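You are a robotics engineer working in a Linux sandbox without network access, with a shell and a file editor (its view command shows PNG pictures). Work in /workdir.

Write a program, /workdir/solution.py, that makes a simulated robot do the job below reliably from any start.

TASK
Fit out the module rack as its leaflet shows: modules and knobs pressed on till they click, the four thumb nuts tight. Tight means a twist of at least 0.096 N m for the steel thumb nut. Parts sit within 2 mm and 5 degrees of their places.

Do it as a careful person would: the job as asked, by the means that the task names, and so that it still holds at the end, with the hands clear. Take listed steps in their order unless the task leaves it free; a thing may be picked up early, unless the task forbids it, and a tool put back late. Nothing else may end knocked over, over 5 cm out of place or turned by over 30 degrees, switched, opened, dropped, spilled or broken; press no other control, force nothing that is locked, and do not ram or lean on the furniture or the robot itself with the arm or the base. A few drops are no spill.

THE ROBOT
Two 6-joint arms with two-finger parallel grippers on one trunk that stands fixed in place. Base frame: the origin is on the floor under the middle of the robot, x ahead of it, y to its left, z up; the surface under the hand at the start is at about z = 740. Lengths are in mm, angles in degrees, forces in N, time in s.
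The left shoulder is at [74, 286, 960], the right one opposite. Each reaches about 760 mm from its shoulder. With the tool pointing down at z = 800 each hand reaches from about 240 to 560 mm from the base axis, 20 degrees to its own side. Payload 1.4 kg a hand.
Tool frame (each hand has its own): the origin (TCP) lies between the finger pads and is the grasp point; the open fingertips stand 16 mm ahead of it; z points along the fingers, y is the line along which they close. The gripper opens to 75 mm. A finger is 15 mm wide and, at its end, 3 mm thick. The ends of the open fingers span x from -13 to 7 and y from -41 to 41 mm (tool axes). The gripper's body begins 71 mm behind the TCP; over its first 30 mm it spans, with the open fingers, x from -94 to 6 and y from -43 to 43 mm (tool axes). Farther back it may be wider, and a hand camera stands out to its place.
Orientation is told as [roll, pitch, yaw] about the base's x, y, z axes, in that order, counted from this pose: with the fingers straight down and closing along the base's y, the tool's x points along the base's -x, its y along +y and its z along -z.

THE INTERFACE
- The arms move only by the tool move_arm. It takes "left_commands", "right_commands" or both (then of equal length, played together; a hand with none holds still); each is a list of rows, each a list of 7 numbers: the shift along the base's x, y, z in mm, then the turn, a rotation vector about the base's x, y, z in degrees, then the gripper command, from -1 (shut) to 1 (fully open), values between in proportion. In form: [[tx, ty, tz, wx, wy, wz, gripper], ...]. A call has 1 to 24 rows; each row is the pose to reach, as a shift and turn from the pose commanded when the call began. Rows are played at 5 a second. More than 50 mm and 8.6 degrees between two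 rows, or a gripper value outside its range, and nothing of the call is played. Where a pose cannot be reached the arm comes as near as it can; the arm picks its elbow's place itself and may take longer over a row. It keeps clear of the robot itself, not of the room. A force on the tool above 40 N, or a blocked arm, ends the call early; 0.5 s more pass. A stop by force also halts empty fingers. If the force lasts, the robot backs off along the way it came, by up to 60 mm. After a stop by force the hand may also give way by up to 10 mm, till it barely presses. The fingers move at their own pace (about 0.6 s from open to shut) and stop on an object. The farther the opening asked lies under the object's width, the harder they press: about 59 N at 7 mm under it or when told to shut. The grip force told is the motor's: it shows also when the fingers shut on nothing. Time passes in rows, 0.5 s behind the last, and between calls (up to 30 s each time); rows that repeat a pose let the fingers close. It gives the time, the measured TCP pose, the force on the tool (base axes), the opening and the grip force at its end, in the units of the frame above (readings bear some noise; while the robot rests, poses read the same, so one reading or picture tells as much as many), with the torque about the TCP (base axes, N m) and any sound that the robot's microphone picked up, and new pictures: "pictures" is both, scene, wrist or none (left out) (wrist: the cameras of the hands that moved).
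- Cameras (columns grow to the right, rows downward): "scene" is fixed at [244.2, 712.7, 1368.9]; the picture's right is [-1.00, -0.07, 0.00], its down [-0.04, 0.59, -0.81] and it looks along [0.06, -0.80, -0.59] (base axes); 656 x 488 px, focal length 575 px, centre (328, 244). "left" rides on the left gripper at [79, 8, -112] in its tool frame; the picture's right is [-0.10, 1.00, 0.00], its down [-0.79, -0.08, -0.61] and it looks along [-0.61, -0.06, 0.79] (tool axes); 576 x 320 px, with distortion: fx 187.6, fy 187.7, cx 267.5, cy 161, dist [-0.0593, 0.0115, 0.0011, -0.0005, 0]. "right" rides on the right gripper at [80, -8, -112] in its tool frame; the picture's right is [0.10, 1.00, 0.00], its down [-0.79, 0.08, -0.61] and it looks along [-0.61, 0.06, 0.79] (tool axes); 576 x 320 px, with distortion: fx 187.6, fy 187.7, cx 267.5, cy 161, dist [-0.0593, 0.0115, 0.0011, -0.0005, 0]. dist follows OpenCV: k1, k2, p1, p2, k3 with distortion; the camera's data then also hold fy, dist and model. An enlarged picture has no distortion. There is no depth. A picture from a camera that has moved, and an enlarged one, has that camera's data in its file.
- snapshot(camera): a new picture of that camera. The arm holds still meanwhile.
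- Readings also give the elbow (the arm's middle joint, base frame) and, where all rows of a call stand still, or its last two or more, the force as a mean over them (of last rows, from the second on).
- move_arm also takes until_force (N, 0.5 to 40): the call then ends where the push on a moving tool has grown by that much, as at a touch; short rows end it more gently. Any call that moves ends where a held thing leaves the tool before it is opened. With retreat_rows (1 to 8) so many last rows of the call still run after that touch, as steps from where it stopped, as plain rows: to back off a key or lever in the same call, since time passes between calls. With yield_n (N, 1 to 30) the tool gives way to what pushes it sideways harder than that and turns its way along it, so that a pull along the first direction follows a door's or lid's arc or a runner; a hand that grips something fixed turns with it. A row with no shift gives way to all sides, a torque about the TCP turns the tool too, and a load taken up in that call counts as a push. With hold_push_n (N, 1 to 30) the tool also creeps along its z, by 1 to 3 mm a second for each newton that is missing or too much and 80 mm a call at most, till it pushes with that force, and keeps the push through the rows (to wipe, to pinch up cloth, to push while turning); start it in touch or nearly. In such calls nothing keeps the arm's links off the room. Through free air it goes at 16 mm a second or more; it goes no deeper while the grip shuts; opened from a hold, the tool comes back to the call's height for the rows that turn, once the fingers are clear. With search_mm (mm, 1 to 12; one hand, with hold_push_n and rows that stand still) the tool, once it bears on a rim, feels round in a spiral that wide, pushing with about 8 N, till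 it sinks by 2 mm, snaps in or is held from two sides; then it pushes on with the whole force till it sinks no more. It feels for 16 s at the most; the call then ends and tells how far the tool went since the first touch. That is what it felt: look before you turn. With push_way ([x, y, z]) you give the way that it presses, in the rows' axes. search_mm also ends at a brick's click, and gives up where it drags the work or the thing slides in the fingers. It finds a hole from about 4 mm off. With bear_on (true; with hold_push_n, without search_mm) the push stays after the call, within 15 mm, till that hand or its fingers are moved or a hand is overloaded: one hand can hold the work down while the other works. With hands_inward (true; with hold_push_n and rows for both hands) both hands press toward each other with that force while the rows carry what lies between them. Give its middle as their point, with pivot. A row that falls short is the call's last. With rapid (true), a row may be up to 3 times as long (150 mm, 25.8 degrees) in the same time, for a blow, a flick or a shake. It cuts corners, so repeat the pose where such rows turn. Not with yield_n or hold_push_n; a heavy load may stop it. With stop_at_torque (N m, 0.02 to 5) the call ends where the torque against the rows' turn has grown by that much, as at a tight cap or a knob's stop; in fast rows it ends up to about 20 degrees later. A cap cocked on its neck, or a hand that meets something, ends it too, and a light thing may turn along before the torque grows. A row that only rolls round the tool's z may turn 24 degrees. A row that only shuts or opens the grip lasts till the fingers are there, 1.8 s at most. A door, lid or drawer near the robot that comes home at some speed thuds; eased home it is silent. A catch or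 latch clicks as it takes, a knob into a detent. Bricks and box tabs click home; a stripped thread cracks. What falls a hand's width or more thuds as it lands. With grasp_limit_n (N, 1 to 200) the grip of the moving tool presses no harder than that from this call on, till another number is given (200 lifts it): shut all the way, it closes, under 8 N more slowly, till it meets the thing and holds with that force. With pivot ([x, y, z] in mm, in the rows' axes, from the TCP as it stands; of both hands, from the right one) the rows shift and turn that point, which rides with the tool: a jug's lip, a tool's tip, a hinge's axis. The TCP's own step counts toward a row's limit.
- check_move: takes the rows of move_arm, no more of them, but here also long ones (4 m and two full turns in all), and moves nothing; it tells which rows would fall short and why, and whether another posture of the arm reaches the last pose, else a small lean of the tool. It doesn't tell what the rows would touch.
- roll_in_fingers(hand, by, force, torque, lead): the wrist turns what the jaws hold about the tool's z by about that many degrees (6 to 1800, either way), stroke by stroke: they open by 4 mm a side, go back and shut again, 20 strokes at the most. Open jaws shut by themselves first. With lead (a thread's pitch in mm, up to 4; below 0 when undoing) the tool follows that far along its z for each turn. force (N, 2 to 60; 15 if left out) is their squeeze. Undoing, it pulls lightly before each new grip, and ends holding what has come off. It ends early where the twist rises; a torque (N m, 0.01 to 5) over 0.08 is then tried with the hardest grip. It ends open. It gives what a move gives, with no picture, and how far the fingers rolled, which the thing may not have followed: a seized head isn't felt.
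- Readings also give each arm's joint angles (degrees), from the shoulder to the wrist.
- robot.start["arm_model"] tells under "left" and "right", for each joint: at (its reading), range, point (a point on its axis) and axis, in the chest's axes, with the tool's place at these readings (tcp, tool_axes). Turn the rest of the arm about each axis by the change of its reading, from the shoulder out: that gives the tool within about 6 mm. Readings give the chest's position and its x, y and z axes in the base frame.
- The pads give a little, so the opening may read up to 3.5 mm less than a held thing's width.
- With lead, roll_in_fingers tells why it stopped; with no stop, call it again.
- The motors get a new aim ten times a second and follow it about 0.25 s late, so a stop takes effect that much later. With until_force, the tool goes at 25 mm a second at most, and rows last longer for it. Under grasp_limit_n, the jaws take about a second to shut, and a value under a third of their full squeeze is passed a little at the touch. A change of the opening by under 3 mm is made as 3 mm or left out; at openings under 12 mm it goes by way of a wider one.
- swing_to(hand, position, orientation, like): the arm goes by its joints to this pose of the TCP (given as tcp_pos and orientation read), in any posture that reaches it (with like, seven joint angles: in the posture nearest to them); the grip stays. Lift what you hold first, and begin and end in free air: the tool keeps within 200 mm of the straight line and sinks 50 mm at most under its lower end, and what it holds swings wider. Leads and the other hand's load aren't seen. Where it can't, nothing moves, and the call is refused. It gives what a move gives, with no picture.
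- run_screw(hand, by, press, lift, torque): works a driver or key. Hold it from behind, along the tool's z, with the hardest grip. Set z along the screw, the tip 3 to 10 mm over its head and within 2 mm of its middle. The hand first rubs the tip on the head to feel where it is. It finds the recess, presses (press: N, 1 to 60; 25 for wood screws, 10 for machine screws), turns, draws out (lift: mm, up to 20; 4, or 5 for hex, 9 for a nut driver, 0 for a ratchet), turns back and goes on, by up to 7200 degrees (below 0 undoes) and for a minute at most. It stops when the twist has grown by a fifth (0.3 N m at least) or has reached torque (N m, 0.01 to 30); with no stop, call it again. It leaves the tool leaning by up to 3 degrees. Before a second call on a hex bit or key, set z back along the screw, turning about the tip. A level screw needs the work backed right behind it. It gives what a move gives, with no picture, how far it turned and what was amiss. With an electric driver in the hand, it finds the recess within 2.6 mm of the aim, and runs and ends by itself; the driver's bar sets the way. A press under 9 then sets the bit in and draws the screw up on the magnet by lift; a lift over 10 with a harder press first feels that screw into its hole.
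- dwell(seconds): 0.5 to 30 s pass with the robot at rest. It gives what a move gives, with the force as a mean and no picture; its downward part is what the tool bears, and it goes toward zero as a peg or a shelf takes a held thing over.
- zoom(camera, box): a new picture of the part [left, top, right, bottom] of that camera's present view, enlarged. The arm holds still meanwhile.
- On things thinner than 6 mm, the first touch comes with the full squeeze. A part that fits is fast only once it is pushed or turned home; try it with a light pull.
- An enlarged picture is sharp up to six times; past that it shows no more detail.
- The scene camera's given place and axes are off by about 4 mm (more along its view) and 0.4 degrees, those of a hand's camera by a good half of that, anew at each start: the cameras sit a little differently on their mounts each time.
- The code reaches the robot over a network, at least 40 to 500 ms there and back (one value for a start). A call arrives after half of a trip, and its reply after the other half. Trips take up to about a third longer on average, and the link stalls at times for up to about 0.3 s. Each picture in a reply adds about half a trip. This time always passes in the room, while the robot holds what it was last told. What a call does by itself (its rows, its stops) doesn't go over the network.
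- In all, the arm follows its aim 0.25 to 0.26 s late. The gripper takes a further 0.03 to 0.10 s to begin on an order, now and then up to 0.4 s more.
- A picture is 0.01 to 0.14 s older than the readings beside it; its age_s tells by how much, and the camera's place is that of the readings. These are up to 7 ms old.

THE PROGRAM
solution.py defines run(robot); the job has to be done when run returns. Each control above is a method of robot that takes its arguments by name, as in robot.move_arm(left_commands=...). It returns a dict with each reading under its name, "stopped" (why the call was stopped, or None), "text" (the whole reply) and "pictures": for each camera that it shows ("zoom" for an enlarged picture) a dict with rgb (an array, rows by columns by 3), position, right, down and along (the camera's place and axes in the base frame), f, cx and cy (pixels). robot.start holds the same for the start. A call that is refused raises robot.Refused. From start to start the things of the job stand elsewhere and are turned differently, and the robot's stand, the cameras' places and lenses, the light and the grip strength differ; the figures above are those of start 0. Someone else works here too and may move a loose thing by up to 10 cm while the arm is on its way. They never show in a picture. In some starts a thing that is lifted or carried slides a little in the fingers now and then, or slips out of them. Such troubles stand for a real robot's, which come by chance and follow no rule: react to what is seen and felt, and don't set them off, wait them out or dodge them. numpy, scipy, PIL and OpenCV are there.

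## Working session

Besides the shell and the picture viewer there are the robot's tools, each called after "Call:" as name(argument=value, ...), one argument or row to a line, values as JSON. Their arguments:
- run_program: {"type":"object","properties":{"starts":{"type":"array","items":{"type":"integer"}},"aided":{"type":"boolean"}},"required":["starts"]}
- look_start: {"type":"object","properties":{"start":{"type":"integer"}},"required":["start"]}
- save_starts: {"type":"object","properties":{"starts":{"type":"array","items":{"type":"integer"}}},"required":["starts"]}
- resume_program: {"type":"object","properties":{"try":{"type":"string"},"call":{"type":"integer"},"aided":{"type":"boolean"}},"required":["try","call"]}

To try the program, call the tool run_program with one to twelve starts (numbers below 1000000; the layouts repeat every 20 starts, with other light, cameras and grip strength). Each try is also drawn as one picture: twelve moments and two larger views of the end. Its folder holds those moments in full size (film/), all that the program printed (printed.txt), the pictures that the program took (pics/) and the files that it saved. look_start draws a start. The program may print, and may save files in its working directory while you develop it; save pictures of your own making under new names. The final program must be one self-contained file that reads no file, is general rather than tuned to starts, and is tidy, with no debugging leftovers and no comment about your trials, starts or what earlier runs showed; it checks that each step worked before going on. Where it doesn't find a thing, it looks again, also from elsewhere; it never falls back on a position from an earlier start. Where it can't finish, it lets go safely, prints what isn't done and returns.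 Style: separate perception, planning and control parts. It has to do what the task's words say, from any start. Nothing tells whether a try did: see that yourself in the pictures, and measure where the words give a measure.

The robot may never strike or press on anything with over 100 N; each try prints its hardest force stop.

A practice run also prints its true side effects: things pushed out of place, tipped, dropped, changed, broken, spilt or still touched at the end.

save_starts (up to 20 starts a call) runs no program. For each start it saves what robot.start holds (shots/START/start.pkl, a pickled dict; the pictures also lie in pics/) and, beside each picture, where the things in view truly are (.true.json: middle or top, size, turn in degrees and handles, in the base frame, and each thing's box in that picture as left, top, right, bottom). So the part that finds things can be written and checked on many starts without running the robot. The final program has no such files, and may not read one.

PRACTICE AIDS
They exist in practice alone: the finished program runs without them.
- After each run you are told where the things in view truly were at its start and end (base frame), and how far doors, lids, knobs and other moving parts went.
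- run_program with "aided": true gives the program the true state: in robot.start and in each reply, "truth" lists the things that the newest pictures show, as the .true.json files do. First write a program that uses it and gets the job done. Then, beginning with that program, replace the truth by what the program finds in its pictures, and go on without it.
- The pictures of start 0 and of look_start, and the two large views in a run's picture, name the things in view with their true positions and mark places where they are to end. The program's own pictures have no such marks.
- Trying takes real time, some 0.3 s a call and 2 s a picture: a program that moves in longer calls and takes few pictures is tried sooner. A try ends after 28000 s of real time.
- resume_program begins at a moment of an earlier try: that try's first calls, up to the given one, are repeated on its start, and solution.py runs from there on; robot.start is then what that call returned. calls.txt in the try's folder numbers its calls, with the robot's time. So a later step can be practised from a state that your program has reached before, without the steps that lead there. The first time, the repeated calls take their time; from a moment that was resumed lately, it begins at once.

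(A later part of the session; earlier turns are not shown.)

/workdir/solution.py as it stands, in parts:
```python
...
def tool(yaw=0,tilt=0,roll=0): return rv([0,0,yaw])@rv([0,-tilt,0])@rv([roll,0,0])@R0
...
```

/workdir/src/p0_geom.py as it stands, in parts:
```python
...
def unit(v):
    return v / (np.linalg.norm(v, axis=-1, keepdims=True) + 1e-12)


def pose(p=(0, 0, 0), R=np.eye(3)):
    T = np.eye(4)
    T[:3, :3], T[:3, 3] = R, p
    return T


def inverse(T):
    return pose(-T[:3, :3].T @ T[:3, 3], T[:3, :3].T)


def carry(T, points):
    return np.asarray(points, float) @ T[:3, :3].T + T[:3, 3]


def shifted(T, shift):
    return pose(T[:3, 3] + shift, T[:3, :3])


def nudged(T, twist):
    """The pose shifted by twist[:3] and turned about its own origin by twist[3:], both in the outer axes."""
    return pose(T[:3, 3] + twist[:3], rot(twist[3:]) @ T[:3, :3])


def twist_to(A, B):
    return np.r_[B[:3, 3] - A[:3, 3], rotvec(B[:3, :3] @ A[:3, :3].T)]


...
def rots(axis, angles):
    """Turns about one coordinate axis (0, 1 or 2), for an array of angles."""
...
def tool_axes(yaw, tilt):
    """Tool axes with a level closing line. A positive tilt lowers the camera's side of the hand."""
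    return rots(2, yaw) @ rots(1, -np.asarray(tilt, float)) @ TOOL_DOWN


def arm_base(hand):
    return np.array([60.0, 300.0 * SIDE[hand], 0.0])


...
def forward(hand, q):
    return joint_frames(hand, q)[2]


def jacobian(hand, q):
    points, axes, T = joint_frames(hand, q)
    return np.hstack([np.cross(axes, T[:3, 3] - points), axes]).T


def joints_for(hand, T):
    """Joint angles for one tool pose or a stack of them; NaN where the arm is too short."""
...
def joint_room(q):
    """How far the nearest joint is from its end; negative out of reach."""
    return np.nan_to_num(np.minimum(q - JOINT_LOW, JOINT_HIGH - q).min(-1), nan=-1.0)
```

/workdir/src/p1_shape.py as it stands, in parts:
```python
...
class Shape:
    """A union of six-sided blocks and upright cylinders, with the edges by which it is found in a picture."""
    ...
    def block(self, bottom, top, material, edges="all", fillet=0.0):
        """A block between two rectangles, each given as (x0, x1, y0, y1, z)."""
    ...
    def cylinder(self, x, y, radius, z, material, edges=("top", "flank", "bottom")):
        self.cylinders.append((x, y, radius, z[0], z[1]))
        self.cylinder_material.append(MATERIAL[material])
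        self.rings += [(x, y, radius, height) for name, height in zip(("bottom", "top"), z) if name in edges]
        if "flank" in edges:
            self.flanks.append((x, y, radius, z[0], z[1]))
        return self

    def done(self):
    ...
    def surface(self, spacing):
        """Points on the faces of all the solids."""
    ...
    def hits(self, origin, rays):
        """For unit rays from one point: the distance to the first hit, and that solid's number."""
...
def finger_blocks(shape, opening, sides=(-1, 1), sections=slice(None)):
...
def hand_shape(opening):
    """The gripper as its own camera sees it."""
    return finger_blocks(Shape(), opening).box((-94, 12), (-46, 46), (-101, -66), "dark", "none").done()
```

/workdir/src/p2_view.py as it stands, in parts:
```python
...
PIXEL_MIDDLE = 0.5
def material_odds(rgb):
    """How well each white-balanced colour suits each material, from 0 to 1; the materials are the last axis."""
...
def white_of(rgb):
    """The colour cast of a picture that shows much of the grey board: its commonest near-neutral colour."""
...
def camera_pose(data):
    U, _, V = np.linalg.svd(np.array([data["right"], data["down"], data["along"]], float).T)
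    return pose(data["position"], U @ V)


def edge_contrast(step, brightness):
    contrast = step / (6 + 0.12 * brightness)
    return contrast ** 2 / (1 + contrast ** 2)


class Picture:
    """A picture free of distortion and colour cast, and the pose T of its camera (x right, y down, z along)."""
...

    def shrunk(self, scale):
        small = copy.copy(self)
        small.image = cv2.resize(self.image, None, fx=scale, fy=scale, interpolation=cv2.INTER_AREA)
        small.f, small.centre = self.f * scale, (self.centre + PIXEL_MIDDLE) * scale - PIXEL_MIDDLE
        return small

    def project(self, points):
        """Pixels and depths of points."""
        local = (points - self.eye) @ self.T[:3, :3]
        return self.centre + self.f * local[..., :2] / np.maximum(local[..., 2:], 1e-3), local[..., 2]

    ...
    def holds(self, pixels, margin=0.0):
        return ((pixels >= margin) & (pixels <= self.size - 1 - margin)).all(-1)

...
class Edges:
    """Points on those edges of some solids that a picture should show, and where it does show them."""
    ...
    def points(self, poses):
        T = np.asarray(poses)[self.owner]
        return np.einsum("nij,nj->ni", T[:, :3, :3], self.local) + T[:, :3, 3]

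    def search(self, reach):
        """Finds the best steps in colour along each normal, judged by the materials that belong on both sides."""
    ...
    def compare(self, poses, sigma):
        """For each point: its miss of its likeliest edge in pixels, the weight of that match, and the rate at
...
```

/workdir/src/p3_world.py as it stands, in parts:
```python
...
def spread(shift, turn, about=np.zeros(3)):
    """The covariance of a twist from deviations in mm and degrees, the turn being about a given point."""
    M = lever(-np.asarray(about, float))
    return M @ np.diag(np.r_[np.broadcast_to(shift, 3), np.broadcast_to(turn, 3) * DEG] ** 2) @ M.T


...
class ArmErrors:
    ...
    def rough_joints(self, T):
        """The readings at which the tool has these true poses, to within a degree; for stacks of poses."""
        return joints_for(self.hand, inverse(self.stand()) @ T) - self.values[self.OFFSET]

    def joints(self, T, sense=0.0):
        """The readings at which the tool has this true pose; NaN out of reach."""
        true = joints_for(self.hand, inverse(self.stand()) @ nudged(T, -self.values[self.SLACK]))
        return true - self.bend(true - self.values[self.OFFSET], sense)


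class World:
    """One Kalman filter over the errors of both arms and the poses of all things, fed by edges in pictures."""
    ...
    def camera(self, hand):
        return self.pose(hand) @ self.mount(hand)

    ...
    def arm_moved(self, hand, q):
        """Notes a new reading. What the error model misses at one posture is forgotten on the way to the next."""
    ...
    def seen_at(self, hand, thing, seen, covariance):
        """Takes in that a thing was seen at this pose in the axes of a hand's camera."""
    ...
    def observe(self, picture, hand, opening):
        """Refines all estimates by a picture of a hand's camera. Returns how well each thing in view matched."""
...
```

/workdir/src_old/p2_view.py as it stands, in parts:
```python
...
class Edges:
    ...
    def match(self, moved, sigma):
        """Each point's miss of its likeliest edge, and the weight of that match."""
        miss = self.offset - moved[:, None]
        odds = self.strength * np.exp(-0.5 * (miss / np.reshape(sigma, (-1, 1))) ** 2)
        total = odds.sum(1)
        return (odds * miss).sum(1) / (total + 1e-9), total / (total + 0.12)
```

```bash
cd /workdir; python3 - <<'E'
s=open('src/p2_view.py').read()
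a=s.index("    def shrunk("); b=s.index("    def project(")
s=s[:a]+'''    def around(self, point, radius, grain=0.0):
        """The part that shows a ball round a point, shrunk till a pixel spans grain mm; None if it is out of view."""
        pixel, depth = self.project(point)
        if depth < 40:
            return None
        half = 12 + 1.3 * radius * self.f / depth
        low, high = np.maximum(pixel - half, 0).astype(int), np.minimum(pixel + half, self.size).astype(int)
        scale = min(1.0, depth / (self.f * grain + 1e-9))
        if (scale * (high - low)).min() < 14:
            return None
        part = copy.copy(self)
        part.image = cv2.resize(self.image[low[1]:high[1], low[0]:high[0]], None, fx=scale, fy=scale,
                                interpolation=cv2.INTER_AREA)
        part.f, part.centre = self.f * scale, (self.centre - low + PIXEL_MIDDLE) * scale - PIXEL_MIDDLE
        return part

'''+s[b:]
open('src/p2_view.py','w').write(s)
E
cat > src/p4_find.py <<'E'


# ======================================================================================================
# Perception: finding and recognising things
# ======================================================================================================

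class Cues:
    """Maps of how well each pixel of a picture suits an edge in each of eight directions, and each material."""

    def __init__(self, picture):
        self.picture, image = picture, picture.image
        gx, gy = (cv2.Sobel(image, cv2.CV_32F, *order, scale=0.25) for order in ((1, 0), (0, 1)))
        xx, xy, yy = (gx * gx).sum(2), (gx * gy).sum(2), (gy * gy).sum(2)
        steps = np.sqrt(np.abs(np.dstack([c * c * xx + 2 * c * s * xy + s * s * yy for c, s in
                                          ((np.cos(a), np.sin(a)) for a in np.arange(8) * np.pi / 8)])))
        along = (steps / (steps.max(2, keepdims=True) + 1e-6)) ** 4
        self.edge = cv2.GaussianBlur(along * edge_contrast(steps, image.mean(2, keepdims=True)), (0, 0), 0.7)
        self.odds = 0.1 + 0.9 * material_odds(image)

    def votes(self, shape, T, others, shifts):
        """The support for a shape at each of some shifts from a pose, and the most that it could have."""
        picture = self.picture
        edges = Edges(picture, [(shape, T), picture.hand, *others], [0], pitch=4)
        pixels = picture.project(edges.points([T]) + shifts[:, None])[0]
        heading = np.round(np.arctan2(edges.normal[:, 1], edges.normal[:, 0]) * 8 / np.pi).astype(int) % 8
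        support = picture.holds(pixels) * edges.trust
        for side, cue, channel in ((0, self.edge, heading), (-2, self.odds, edges.before), (2, self.odds, edges.after)):
            spot = np.clip(np.round(pixels + side * edges.normal).astype(int), 0, picture.size - 1)
            support = support * cue[spot[..., 1], spot[..., 0], channel]
        return support.sum(1), edges.trust.sum()


def level_shifts(span, step):
    steps = np.arange(-np.ceil(span / step), np.ceil(span / step) + 1) * step
    return np.array([(x, y, 0.0) for x in steps for y in steps])


def best_guesses(shape, poses, others, pictures, span, count):
    """Slides a shape from each of some poses over the level; returns the poses that the pictures support best."""
    grain = np.clip(shape.radius / 18, 0.9, 4.5)
    middles = np.array([carry(T, shape.middle) for T in poses])
    extent = np.linalg.norm(middles - middles.mean(0), axis=1).max() + shape.radius + 1.4 * span
    parts = [picture.around(middles.mean(0), extent, grain) for picture in pictures]
    cues, shifts, guesses = [Cues(part) for part in parts if part], level_shifts(span, 1.3 * grain), []
    for T in poses if cues else []:
        support, due = (sum(column) for column in zip(*(cue.votes(shape, T, others, shifts) for cue in cues)))
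        guesses.append((support.max() / (due + 15), shifted(T, shifts[support.argmax()])))
    return [T for _, T in sorted(guesses, key=lambda guess: -guess[0])[:count]]


class Fit:
    """A shape's pose, refined from a guess by its edges in some pictures, and how well these match."""

    def __init__(self, shape, guess, prior, others, pictures):
        self.shape, self.T, stiffness = shape, guess, np.linalg.inv(prior)
        slop = np.clip(shape.radius / 7, 2.5, 10)
        for reach_mm in (slop, slop / 2.5):
            middle, views = carry(self.T, shape.middle), []
            for picture in pictures:
                part = picture.around(middle, shape.radius + reach_mm, max(0.25, reach_mm / 8))
                if part:
                    reach = max(3, reach_mm * part.f / np.linalg.norm(middle - part.eye))
                    edges = Edges(part, [(shape, self.T), part.hand, *others], [0], pitch=6).search(reach)
                    views += [(edges, reach, edges.noise())] if len(edges.pixels) else []
            H = stiffness
            for share in np.linspace(1, 0, 5):
                H, pull = stiffness, stiffness @ twist_to(self.T, guess)
                for edges, reach, noise in views:
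                    sigma = 0.9 * (reach / 2) ** share
                    miss, weight, rate = edges.compare([self.T], sigma)
                    weight = weight / (noise * sigma / 0.9) ** 2
                    H, pull = H + rate.T @ (rate * weight[:, None]), pull + rate.T @ (weight * miss)
                self.T = nudged(self.T, np.linalg.solve(H, pull))
        self.covariance = np.linalg.inv(H)
        matched = sum(edges.compare([self.T], 0.9)[1] @ edges.trust for edges, _, _ in views)
        self.score = matched / (8 + sum(edges.trust.sum() for edges, _, _ in views))


def find_rack(world, picture):
    """The best fit of the rack in a picture whose camera may be several degrees off."""
    shape = world.rack.shape
    poses = [pose((x, y, BOARD_Z), rots(2, yaw * DEG)) for x in range(360, 700, 90) for y in range(-225, 230, 90)
             for yaw in range(-18, 19, 6)]
    guesses = best_guesses(shape, poses, [], [picture], 45, 6)
    return max((Fit(shape, T, spread(20, 5), [], [picture]) for T in guesses), key=lambda fit: fit.score, default=None)
E
cat > tmp/lib.py <<'E'
import sys,glob,pickle,json,os,time
for f in sorted(glob.glob('/workdir/src/p[0-9]*.py')): exec(compile(open(f).read(),f,'exec'))
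np.set_printoptions(precision=2,suppress=True,linewidth=200)
D6=np.array([1,1,1,57.3,57.3,57.3])
def readpose(r,h): return pose(r[h+'_tcp_pos'],Rotation.from_euler('xyz',r[h+'_orientation'],degrees=True).as_matrix()@TOOL_DOWN)
def load(run):
    L=pickle.load(open(run+'/log.pkl','rb')); files=sorted(glob.glob(run+'/pics/*.png')); files=[f for f in files if '/000_' not in f]
    out=[]; k=0; last=L[0][2]
    for i,(name,kw,r,*rest) in enumerate(L[1:]):
        if 'left_tcp_pos' in r: last=r
        for c,p in r.get('pictures',{}).items():
            out.append(dict(cam=kw['camera'],zoom=name=='zoom',data=p,file=files[k],read=last,i=i+1)); k+=1
    return L,out
def pdata(e): return dict(e['data'],rgb=cv2.imread(e['file'])[:,:,::-1])
def draw(p,solids,wanted,sc=1,reach=3,gain=1):
    E=Edges(p,solids,wanted).search(reach); im=np.clip(p.image[:,:,::-1]*gain,0,255).astype(np.uint8); im=cv2.resize(im,None,fx=sc,fy=sc,interpolation=cv2.INTER_CUBIC)
    miss,w,_=E.compare([T for _,T in solids],1.0)
    for px,ww in zip(E.pixels,w):
        cv2.circle(im,tuple(np.round(((px+.5)*sc-.5)*16).astype(int)),16,(0,255,0) if ww>.4 else (255,0,255),-1,cv2.LINE_AA,4)
    return im
def montage(ims,cols,path='/workdir/tmp/a.png'):
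    H=max(i.shape[0] for i in ims); W=max(i.shape[1] for i in ims); ims=[np.pad(i,((0,H-i.shape[0]),(0,W-i.shape[1]),(0,0))) for i in ims]
    while len(ims)%cols: ims.append(0*ims[0])
    cv2.imwrite(path,np.vstack([np.hstack(ims[i:i+cols]) for i in range(0,len(ims),cols)]))
RACKS=[(411,-30),(461,20),(461,120),(411,70),(561,20),(511,20),(461,20),(511,20),(461,120),(511,20),(561,-30),(511,-80),(511,-30),(511,20),(511,70),(461,20),(461,-30),(461,-30),(511,70),(461,-80)]
E
cat > tmp/t1.py <<'E'
exec(open('/workdir/tmp/lib.py').read())
ims=[]
for s in range(20):
    d=pickle.load(open(f'shots/{s}/start.pkl','rb'))
    for h in HANDS:
        w=World({k:inverse(readpose(d,k))@camera_pose(d['pictures'][k]) for k in HANDS})
        wh=white_of(d['pictures'][h]['rgb']); p=Picture(d['pictures'][h],wh); p.hand=(hand_shape(75),readpose(d,h))
        t=time.time(); f=find_rack(w,p)
        print(s,h[0],wh,'%.2f %.1fs'%(f.score,time.time()-t),twist_to(pose([*RACKS[s],750]),f.T)*D6)
        if s<6: ims.append(draw(p,[(w.rack.shape,f.T),p.hand],[0,1]))
montage(ims,3)
E
export OPENBLAS_NUM_THREADS=1; python3 tmp/t1.py
```

```text
0 l [1.09 1.01 0.89] 0.65 1.5s [-6.36 -7.87  0.65 -1.1   1.36 -0.72]
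0 r [1.18 0.99 0.82] 0.57 1.4s [-8.04 -1.78 -2.97 -0.03  1.53  0.81]
1 l [1.04 1.   0.96] 0.67 1.5s [-7.14 -0.87 -7.72 -0.54  2.66  2.93]
1 r [1.03 1.   0.97] 0.49 1.4s [12.31 50.27  3.46 -2.84  2.54 -6.01]
2 l [1.1  0.99 0.91] 0.68 1.4s [ 5.11 19.83  1.41  1.93  0.56  3.76]
2 r [1.11 1.   0.89] 0.67 1.4s [-18.96   4.41  -2.42   0.35   2.75   1.27]
3 l [1.09 1.01 0.9 ] 0.64 1.4s [-33.76   2.61  -9.74   0.4    6.82  -3.11]
3 r [1.11 1.01 0.89] 0.65 1.4s [-22.27 -16.01  -6.67  -2.88   4.94   1.2 ]
4 l [1.1  1.01 0.89] 0.67 1.4s [-9.35 -9.73 -2.09  1.99 -0.57 -3.14]
4 r [1.08 1.   0.91] 0.61 1.3s [ 3.27 14.3  10.07  1.24 -0.63 -1.29]
5 l [1.07 1.02 0.91] 0.64 1.4s [14.7   5.57  1.32  2.59 -1.95  2.25]
5 r [1.09 1.02 0.89] 0.69 1.4s [-22.45 -22.49 -17.17  -4.1    4.72   1.28]
6 l [1.07 1.02 0.91] 0.68 1.4s [-5.47 -3.76 -2.76 -0.88  3.08  1.28]
6 r [1.09 1.03 0.88] 0.66 1.4s [-2.91  0.78  1.69  0.13  1.52 -0.37]
7 l [1.09 1.01 0.91] 0.67 1.4s [10.43  8.95 -1.67 -0.01 -0.74  2.43]
7 r [1.13 1.   0.87] 0.66 1.6s [-0.65  1.16  1.47 -1.93  0.13  0.72]
8 l [1.14 1.   0.86] 0.51 1.4s [ 24.39 -37.46  -3.59  -1.39  -0.22   3.26]
8 r [1.13 1.01 0.86] 0.64 1.5s [ 6.3  52.29 -0.12  8.2   0.25  5.99]
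9 l [1.1  1.01 0.89] 0.67 1.5s [  3.24 -32.09  15.3   -1.8   -1.97  -1.72]
9 r [1.1  1.01 0.89] 0.69 1.5s [-21.27  -0.31 -11.63  -3.51   1.8    4.65]
10 l [1.07 1.01 0.92] 0.66 1.3s [-17.49 -30.86  12.48  -2.54   2.54  -1.72]
10 r [1.11 1.01 0.88] 0.65 1.7s [13.37  0.38  3.54 -1.23 -1.72 -1.71]
11 l [1.07 1.   0.93] 0.68 1.6s [ 7.72  1.82  5.67  1.71 -1.05  1.49]
11 r [1.06 1.01 0.93] 0.66 1.5s [-12.27  -2.17  -3.76  -2.57   1.64   2.42]
12 l [1.09 1.02 0.89] 0.67 1.5s [-16.82  -3.29  -1.85  -0.05   2.83  -1.12]
12 r [1.12 1.02 0.87] 0.66 1.5s [ 0.51 -0.73  0.83 -0.24  0.69 -0.46]
13 l [1.07 1.   0.93] 0.67 1.6s [ -7.51 -13.2    7.12   0.26  -0.37  -2.61]
13 r [1.06 1.   0.94] 0.65 1.5s [ 6.85 14.6   7.68  1.36 -1.73  1.17]
14 l [1.12 1.01 0.88] 0.70 1.5s [-1.59 15.25 -5.84  1.22  2.04  1.73]
14 r [1.1  1.01 0.89] 0.64 1.6s [ 7.32  4.19  9.31 -0.54 -0.99 -3.14]
15 l [1.11 1.01 0.88] 0.60 1.6s [-18.37  10.68 -13.57   3.83   3.87  -3.66]
15 r [1.14 1.01 0.85] 0.69 1.6s [-6.38  6.54  4.61  1.22  2.22 -1.76]
16 l [1.06 1.01 0.93] 0.67 1.7s [-0.17  0.55  0.71  0.69  0.13 -1.12]
16 r [1.08 1.01 0.91] 0.68 1.7s [ 1.46 -4.49  1.59 -1.19  1.4  -1.66]
17 l [1.11 0.99 0.89] 0.70 1.7s [16.29  6.25 10.38  1.05 -1.85  4.06]
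17 r [1.12 1.   0.88] 0.67 1.7s [-23.47 -27.56 -17.39  -3.09   6.96  -2.19]
18 l [1.11 1.02 0.87] 0.65 1.7s [  8.93 -21.22  14.98   0.65  -3.26  -1.3 ]
18 r [1.1  1.02 0.88] 0.60 1.6s [12.51 12.99 16.8   0.19 -2.09 -0.92]
19 l [1.11 1.01 0.88] 0.68 1.6s [3.75 9.62 0.9  0.58 0.62 2.96]
19 r [1.14 1.01 0.86] 0.69 1.6s [-6.89  3.03 -0.55 -1.99  1.3   3.16]
```

View /workdir/tmp/a.png

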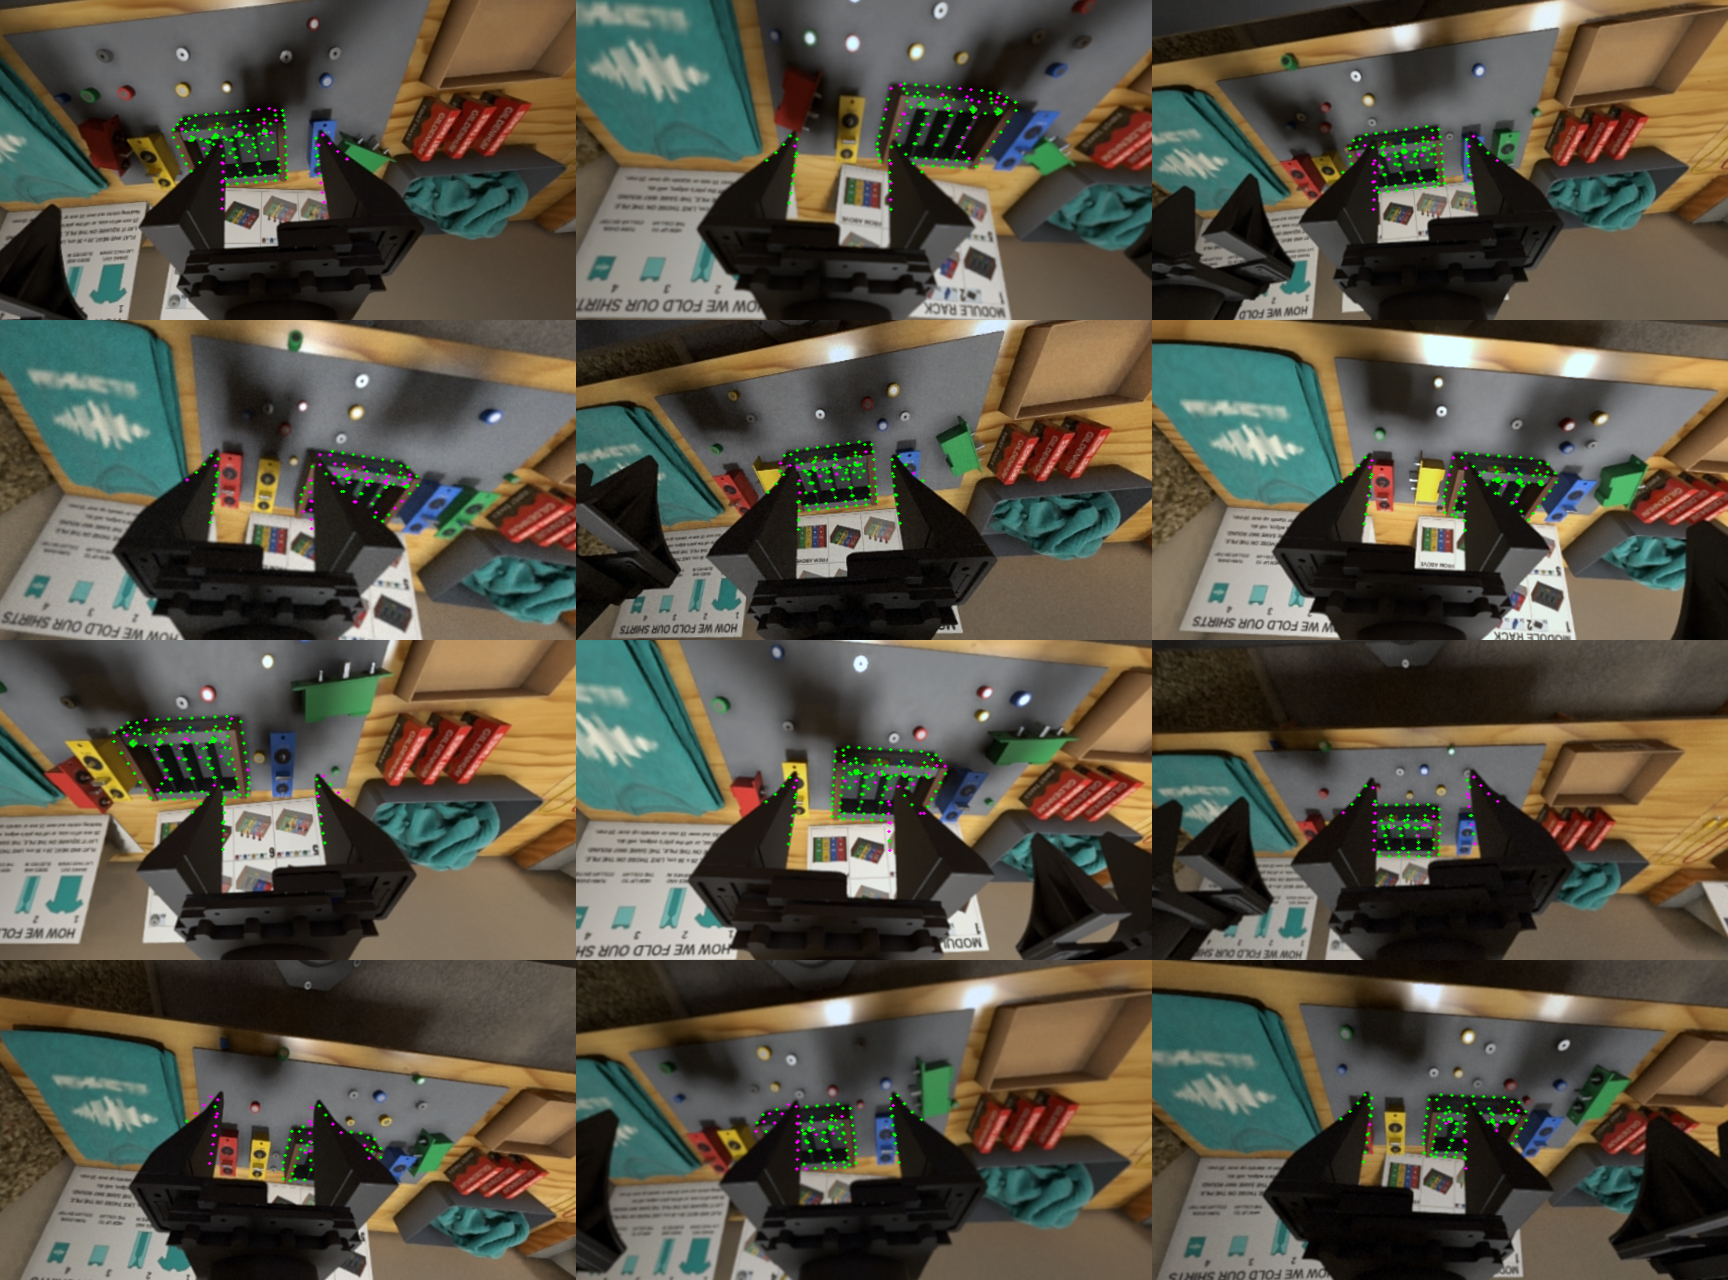

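```bash
cd /workdir; cat > src/p5_terrain.py <<'E'


# ======================================================================================================
# Planning: free room, ways and viewpoints
# ======================================================================================================

def stand_shape():
    """The robot's platform and the feet of its arms, in the base frame."""
    shape = Shape().box((0, 166), (-436, 436), (TABLE_Z, 858), "dark")
    for hand in HANDS:
        shape.cylinder(*arm_base(hand)[:2], 62, (TABLE_Z, 1020), "dark")
    return shape.done()


def bench_shape():
    """Room left to the other things on the bench, in the rack's frame: leaflets, shirts, and boxes."""
    shape = Shape().block((150, 450, -700, 300, -10), (310, 450, -700, 300, 270), "any")
    shape.box((-240, 160), (-700, -355), (-10, 45), "any")
    return shape.box((-240, 450), (355, 700), (-10, 90), "any").done()


STAND, BENCH = stand_shape(), bench_shape()
FINGER_POINTS = np.vstack([finger_blocks(Shape(), 0, [1], slice(3, 6)).done().surface(4.0),
                           finger_blocks(Shape(), 0, [1], slice(0, 4)).done().surface(7.0)])
BODY_POINTS = np.vstack([Shape().box((-98, 10), (-47, 47), (-95, -67), "dark").done().surface(12.0),
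                         Shape().cylinder(-44, 0, 34, (-200, -100), "dark").done().surface(25.0),
                         Shape().box((-10, 70), (-10, 14), (-130, -112), "dark").done().surface(12.0)])
CAMERA_POINTS = Shape().box((-14, 14), (-14, 14), (-25, 3), "dark").done().surface(9.0)


def hand_points(mount, opening):
    """Points on the outside of a hand, in its tool frame; the body and the camera are given some reserve."""
    finger = FINGER_POINTS + opening / 2 * EY
    return np.vstack([finger, finger * [1, -1, 1], BODY_POINTS, carry(mount, CAMERA_POINTS)])


def carry_all(poses, points):
    return points @ poses[:, :3, :3].transpose(0, 2, 1) + poses[:, None, :3, 3]


def poses_of(points, axes):
    poses = np.tile(np.eye(4), (len(axes), 1, 1))
    poses[:, :3, :3], poses[:, :3, 3] = axes, points
    return poses


class Terrain:
    """A map of heights. What lies above it can be reached from straight overhead."""

    CELL, CORNER, CELLS = 2.0, np.array([0.0, -700.0]), np.array([500, 700])
    MARGINS = (1.0, 2.5, 4.5, 7.0, 10.0)

    def __init__(self, solids):
        self.height = np.full(self.CELLS, TABLE_Z, np.float32)
        for shape, T in solids:
            outline = carry(T, shape.skin)
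            low, high = self.cells(outline.min(0) - self.CELL), self.cells(outline.max(0) + self.CELL)
            i, j = np.mgrid[low[0]:high[0] + 1, low[1]:high[1] + 1].reshape(2, -1)
            sky = carry(T, shape.middle) + 1e6 * EZ
            rays = unit(np.c_[self.CORNER + (np.c_[i, j] + 0.5) * self.CELL, np.full(len(i), BOARD_Z)] - sky)
            top = sky[2] + rays[:, 2] * shape.hits(carry(inverse(T), sky), rays @ T[:3, :3])[0]
            self.height[i, j] = np.maximum(self.height[i, j], top)
        self.grown = []
        for margin in self.MARGINS:
            offsets = np.arange(-5, 6) * self.CELL
            disc = np.hypot(offsets, offsets[:, None]) <= margin + self.CELL / 2
            self.grown.append(cv2.dilate(self.height, disc.astype(np.uint8)))

    def cells(self, points):
        index = np.clip(((points[..., :2] - self.CORNER) / self.CELL).astype(int), 0, self.CELLS - 1)
        return index[..., 0], index[..., 1]

    def at(self, points):
        return self.height[self.cells(points)]

    def room(self, poses, points):
        """For each pose of a body given by points: the widest margin that it keeps sideways, 0 if it collides."""
        room = np.zeros(len(poses))
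        for first in range(0, len(poses), 400):
            placed = carry_all(poses[first:first + 400], points)
            (i, j), z = self.cells(placed), placed[..., 2]
            free = np.arange(len(placed))
            for margin, grown in zip(self.MARGINS, self.grown):
                free = free[(grown[i[free], j[free]] < z[free]).all(1)]
                room[first + free] = margin
        return room

    def lift_needed(self, poses, points):
        """How far each pose lies too low to keep the widest margin."""
        placed = carry_all(poses, points)
        return (self.grown[-1][self.cells(placed)] - placed[..., 2]).max(1)

    def in_sight(self, eyes, targets):
        """Which targets are seen from which eyes."""
        rays = eyes[:, None] - targets
        rays /= np.maximum(rays[..., 2:], 1.0)
        clear = np.ones(rays.shape[:2], bool)
        for rise in (14, 24, 36, 48, 58, 68, 110):
            points = targets + rise * rays
            clear &= self.at(points) < points[..., 2]
        return clear


def terrain_of(world, but=(), extra=()):
    held = [thing for thing in world.things if thing.parent in HANDS]
    solids = [(STAND, np.eye(4)), *world.solids([*but, *held]), *extra]
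    return Terrain(solids + ([(BENCH, world.pose(world.rack))] if world.rack.found else []))


HIGH_POSTURE = np.array([10, -5, 72]) * DEG


def joint_steps(hand, waypoints):
    """Cuts a way through joint space into steps that each fit in one row."""
    path = []
    for a, b in zip(waypoints, waypoints[1:]):
        twists = np.array([jacobian(hand, a + share * (b - a)) @ (b - a) for share in (0, 0.5, 1)])
        count = max(np.linalg.norm(twists[:, :3], axis=1).max() / 32,
                    np.linalg.norm(twists[:, 3:], axis=1).max() / (6 * DEG))
        path += list(np.linspace(a, b, int(np.ceil(count)) + 1)[1:])
    return path


def plan_way(errors, terrain, start, goal, points):
    """Readings that lead from start to goal, raising the hand on the way as far as it has to."""
    ways = []
    for share in (0, 0.15, 0.3, 0.5, 0.75, 1):
        a, b = start.copy(), goal.copy()
        for q in (a, b):
            q[1:4] += share * (HIGH_POSTURE - q[1:4])
        path = joint_steps(errors.hand, [start, a, b, goal])
        knots = np.array([start, *path])
        samples = np.vstack([knots, (knots[1:] + knots[:-1]) / 2])
        low = terrain.lift_needed(np.array([errors.tool(q, 0.0) for q in samples]), points)
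        ways.append((np.maximum(low + 8 - max(0, low[0] + 8, low[len(path)] + 8), 0).sum(), path))
        if ways[-1][0] == 0:
            break
    return min(ways, key=lambda way: way[0])[1]


SURVEY_WINDOW = np.array([[-0.74, -0.84], [0.74, -0.03]])      # what a survey picture covers, in tangents of angles
CLOSE_WINDOW = np.array([[-0.9, -0.7], [0.9, -0.15]])          # where a thing may lie for a close look


class Viewpoints:
    """A random choice of poses that a hand can take, with its camera in a box."""

    def __init__(self, world, terrain, hand, low, high, count, rng):
        eyes, mount = rng.uniform(low, high, (count, 3)), world.mount(hand)
        heading = np.arctan2(*(eyes - arm_base(hand))[:, 1::-1].T)
        axes = tool_axes(heading + rng.uniform(-105, 105, count) * DEG, rng.uniform(-35, 35, count) * DEG)
        poses = poses_of(eyes - axes @ mount[:3, 3], axes)
        poses = poses[joint_room(world.errors[hand].rough_joints(poses)) > 3 * DEG]
        self.poses = poses[terrain.lift_needed(poses, hand_points(mount, 40)[::3]) < -20]
        self.hand, self.terrain, self.cameras = hand, terrain, self.poses @ mount
        self.eyes = self.cameras[:, :3, 3]

    def worth(self, targets, window):
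        """How well each pose shows each target, from 0 to 1: near, steep and unhidden is best."""
        local = (targets - self.eyes[:, None]) @ self.cameras[:, :3, :3]
        flat = local[..., :2] / np.maximum(local[..., 2:], 1.0)
        inside = ((flat > window[0]) & (flat < window[1])).all(-1)
        range_ = np.linalg.norm(local, axis=-1)
        steep = np.clip((self.eyes[:, None, 2] - targets[:, 2]) / range_ / 0.6, 0, 1) ** 2
        return inside * self.terrain.in_sight(self.eyes, targets) * steep / (1 + (range_ / 330) ** 4)
E
cat > src/p7_arm.py <<'E'


# ======================================================================================================
# Control: arms and cameras
# ======================================================================================================

class Setback(Exception):
    """A step did not work out; it may be tried anew."""


def tool_reading(reply, hand):
    turn = Rotation.from_euler("xyz", reply[f"{hand}_orientation"], degrees=True).as_matrix()
    return pose(reply[f"{hand}_tcp_pos"], turn @ TOOL_DOWN)


class Arm:
    """Moves one hand to true poses, making up for the arm's errors and for the friction in its joints."""

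    FRICTION = np.array([0.3, 0.7, 0.55, 0.45, 0.45, 0.4]) * DEG     # how far a joint trails its command
    WIDEST = 75.0

    def __init__(self, robot, world, hand):
        self.robot, self.world, self.hand, self.errors = robot, world, hand, world.errors[hand]
        self.white = None
        self.grip = 1.0
        self.read(robot.start)
        self.aim = self.q.copy()            # the joint angles last commanded
        self.slack = np.zeros(6)            # the middle of the range of commands over which each joint sticks

    @property
    def q(self):
        return self.world.joints[self.hand]

    @property
    def pose(self):
        return self.world.pose(self.hand)

    def read(self, reply):
        self.reply, self.opening = reply, reply[f"{self.hand}_opening"]
        self.note(tool_reading(reply, self.hand))

    def note(self, reading):
        q = joints_for(self.hand, reading)
        if np.isnan(q).any():
            told = np.array(self.reply[f"{self.hand}_joint angles"]) - [0, 0, 0, 90, 0, 90, 0]
            q = told[[0, 1, 3, 4, 5, 6]] * [-SIDE[self.hand], 1, 1, 1, SIDE[self.hand], -SIDE[self.hand]] * DEG
        self.world.arm_moved(self.hand, q)

    def send(self, aims, **options):
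        """Plays joint commands as rows. Returns whether all were played."""
        for first in range(0, len(aims), 24):
            origin, batch = forward(self.hand, self.aim), aims[first:first + 24]
            twists = [twist_to(origin, forward(self.hand, q)) for q in batch]
            rows = [[float(v) for v in (*twist[:3], *twist[3:] / DEG, self.grip)] for twist in twists]
            self.read(self.robot.move_arm(**{f"{self.hand}_commands": rows}, **options))
            if self.reply["stopped"] or any("reach" in key for key in self.reply):
                self.aim, self.slack = self.q.copy(), np.zeros(6)
                return False
            self.aim = batch[-1]
        return True

    def leads(self, path, share=1.0):
        """The commands that make the joints follow a path of readings in spite of their friction."""
        lead, reached, aims = self.aim - self.q, self.q, []
        for q in path:
            moves = np.abs(q - reached) > 0.03 * DEG
            needed = self.slack + self.FRICTION * np.sign(q - reached)
            lead = np.where(moves, lead + share * (needed - lead), lead)
            reached = np.where(moves, q, reached)
            aims.append(reached + lead)
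        return aims

    def follow(self, path, share=1.0):
        """Goes through free air along a path of readings, and learns from how the joints trail."""
        if len(path) == 0:
            return
        before = self.q
        aims = self.leads(path, share)
        if not self.send(aims + aims[-1:]):
            raise Setback(f"the {self.hand} arm was stopped on its way")
        trail, step = self.aim - self.q, self.q - (path[-2] if len(path) > 3 else before)
        moved = (np.abs(self.q - before) > 0.08 * DEG) & (np.abs(step) > 0.08 * DEG)
        self.slack = np.clip(np.where(moved, trail - self.FRICTION * np.sign(step), self.slack),
                             trail - self.FRICTION, trail + self.FRICTION)

    def joints_at(self, T):
        q = self.errors.joints(T, np.clip((self.errors.joints(T) - self.q) / (0.1 * DEG) + self.world.sense[self.hand], -1, 1))
        if joint_room(q) < -2 * DEG:
            raise Setback(f"the {self.hand} arm does not reach that pose")
        return q

    def points(self):
        """Points on the hand and on what it holds."""
        held = [carry(thing.local, thing.shape.skin) for thing in self.world.parts if thing.parent == self.hand]
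        return np.vstack([hand_points(self.world.mount(self.hand), max(self.opening, self.width())), *held])

    def width(self):
        return (self.grip + 1) / 2 * self.WIDEST

    def travel(self, goal):
        """Goes to these readings over everything in the way."""
        self.follow(plan_way(self.errors, terrain_of(self.world), self.q, goal, self.points()))

    def park(self):
        goal = np.r_[75 * DEG * SIDE[self.hand], HIGH_POSTURE, 0, 0]
        if np.abs(goal - self.q).max() > 5 * DEG:
            self.travel(goal)

    def line_to(self, T, pace=10.0):
        """Readings along the straight line to a true pose, pace mm a row."""
        start = self.pose
        twist = twist_to(start, T)
        count = int(np.ceil(max(np.linalg.norm(twist[:3]) / pace, np.linalg.norm(twist[3:]) / (3 * DEG), 1)))
        return [self.joints_at(nudged(start, twist * k / count)) for k in range(1, count + 1)]

    def miss(self, T):
        """How far the tool is from a pose, a degree counting as a mm."""
        twist = twist_to(self.pose, T)
        return np.linalg.norm(np.r_[twist[:3], twist[3:] / DEG])

    def settle(self, T, within=0.6, tries=6):
        for _ in range(tries):
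            if self.miss(T) < within:
                break
            self.follow(self.line_to(T), share=0.85)

    def open_to(self, width):
        self.grip = float(np.clip(2 * width / self.WIDEST - 1, -1, 1))

    def snapshot(self):
        data = self.robot.snapshot(camera=self.hand)["pictures"][self.hand]
        if self.white is None:
            self.white = white_of(data["rgb"])
        return self.take_in(data)

    def zoom(self, towards, times):
        """An enlarged picture round a direction, given as tangents of angles from the camera's axis."""
        lens = self.robot.start["pictures"][self.hand]
        size = np.array(lens["rgb"].shape[1::-1])
        half = size / (2 * times)
        middle = np.clip([lens["cx"], lens["cy"]] + lens["f"] * towards * (1 - 0.05 * min(towards @ towards, 2)),
                         half, size - half)
        box = [int(v) for v in (*middle - half, *middle + half)]
        return self.take_in(self.robot.zoom(camera=self.hand, box=box)["pictures"]["zoom"])

    def take_in(self, data):
        self.note(camera_pose(data) @ inverse(self.world.mounts[self.hand]))
        picture = Picture(data, self.white)
        picture.T, picture.hand = self.world.camera(self.hand), (hand_shape(self.opening), self.pose)
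        return picture
E
cat > tmp/dev.py <<'E'


# ---- development harness ----
import pickle, time, traceback
np.set_printoptions(precision=2, suppress=True, linewidth=200)
D6 = np.array([1, 1, 1, 57.3, 57.3, 57.3])
class Spy:
    def __init__(s, robot):
        s._r = robot; s.start = robot.start; s.Refused = robot.Refused; s.log = [('start', {}, s.strip(robot.start), None)]; s.world = None
    def strip(s, r):
        d = {k: v for k, v in r.items() if k != 'pictures'}
        d['pictures'] = {c: {k: v for k, v in p.items() if k != 'rgb'} for c, p in r.get('pictures', {}).items()}
        return d
    def __getattr__(s, name):
        def call(**kw):
            r = getattr(s._r, name)(**kw); s.log.append((name, kw, s.strip(r), {}))
            return r
        return call
    def save(s): pickle.dump(s.log, open('log.pkl', 'wb'))
E
cat > build.sh <<'E'
#!/bin/bash
# build.sh [dev files...] : concatenates the parts (and dev files) into solution.py
cd /workdir; cat src/p[0-9]*.py "$@" > solution.py; python3 -c "import solution" && wc -l solution.py
E
chmod +x build.sh; mkdir -p old; mv src/x*.py src/cal_models.py old/; 
cat > tmp/e1.py <<'E'
def lock_on(world, arm):
    hand=arm.hand
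    arm.open_to(0)
    arm.travel(arm.errors.joints(pose((370, 90*SIDE[hand], 1010), tool_axes(-15*DEG*SIDE[hand], 12*DEG))))
    wide = arm.snapshot()
    fit = find_rack(world, wide)
    print(hand,'rack',fit.score,fit.T[:3,3])
    seen = inverse(wide.T) @ fit.T
    if not world.rack.found:
        world.put(world.rack, pose((*fit.T[:2,3], BOARD_Z), rots(2, np.arctan2(fit.T[1,0],fit.T[0,0]))), spread((60,60,0.1),(0.05,0.05,10)))
    world.seen_at(hand, world.rack, seen, 4*fit.covariance+spread(1,.3))
    print(world.observe(wide, hand, arm.opening).values())
    if not world.board.found:
        R=world.pose(world.rack); guess=R@pose((-60,0,0))
        T=best_guesses(world.board.shape,[guess],world.solids(),[wide],50,1)[0]
        world.put(world.board, T, spread((5,5,.1),(.05,.05,1)))
    p=arm.zoom(np.array([0,-.43]),2); print(world.observe(p, hand, arm.opening).values())
def run(robot):
    spy=Spy(robot); t0=time.process_time()
    try:
        world=World({h:inverse(tool_reading(robot.start,h))@camera_pose(robot.start['pictures'][h]) for h in HANDS})
        arms={h:Arm(spy,world,h) for h in HANDS}; rng=np.random.default_rng(0); cams=[]
        arms['right'].park()
        for h in HANDS:
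            arm=arms[h]; lock_on(world,arm)
            R=world.pose(world.rack); terrain=terrain_of(world)
            cells=carry(R,np.array([(x,y,0) for x in range(-255,150,20) for y in range(-350,355,20)]))
            cells[:,2]=terrain.at(cells)+8; cells=cells[cells[:,2]<760]
            if h=='left': need=np.ones(len(cells)); cells0=cells
            cells=cells0
            V=Viewpoints(world,terrain,h,R[:3,3]+[-330,-380,150],R[:3,3]+[120,380,340],4000,rng)
            W=V.worth(cells,SURVEY_WINDOW); side=1/(1+np.exp(-SIDE[h]*cells[:,1]/60))
            for k in range(7):
                b=np.argmax(W@(need*side)); need=need*(1-.9*W[b])
                arm.travel(arm.joints_at(V.poses[b]))
                p=arm.zoom(np.array([0,-.43]),2); before=p.T; sc=world.observe(p,h,arm.opening)
                print(h[0],len(V.poses),V.eyes[b],'need %.2f'%need.mean(),np.array(list(sc.values())),twist_to(before,p.T)*D6,'miss %.1f'%arm.miss(V.poses[b]))
            arm.park()
        print('rack',twist_to(np.eye(4),world.pose(world.rack))*D6,'board',twist_to(np.eye(4),inverse(world.pose(world.rack))@world.pose(world.board))*D6,'cpu',time.process_time()-t0)
    finally: spy.save()
E
./build.sh tmp/dev.py tmp/e1.py
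```

```text
1262 solution.py
```

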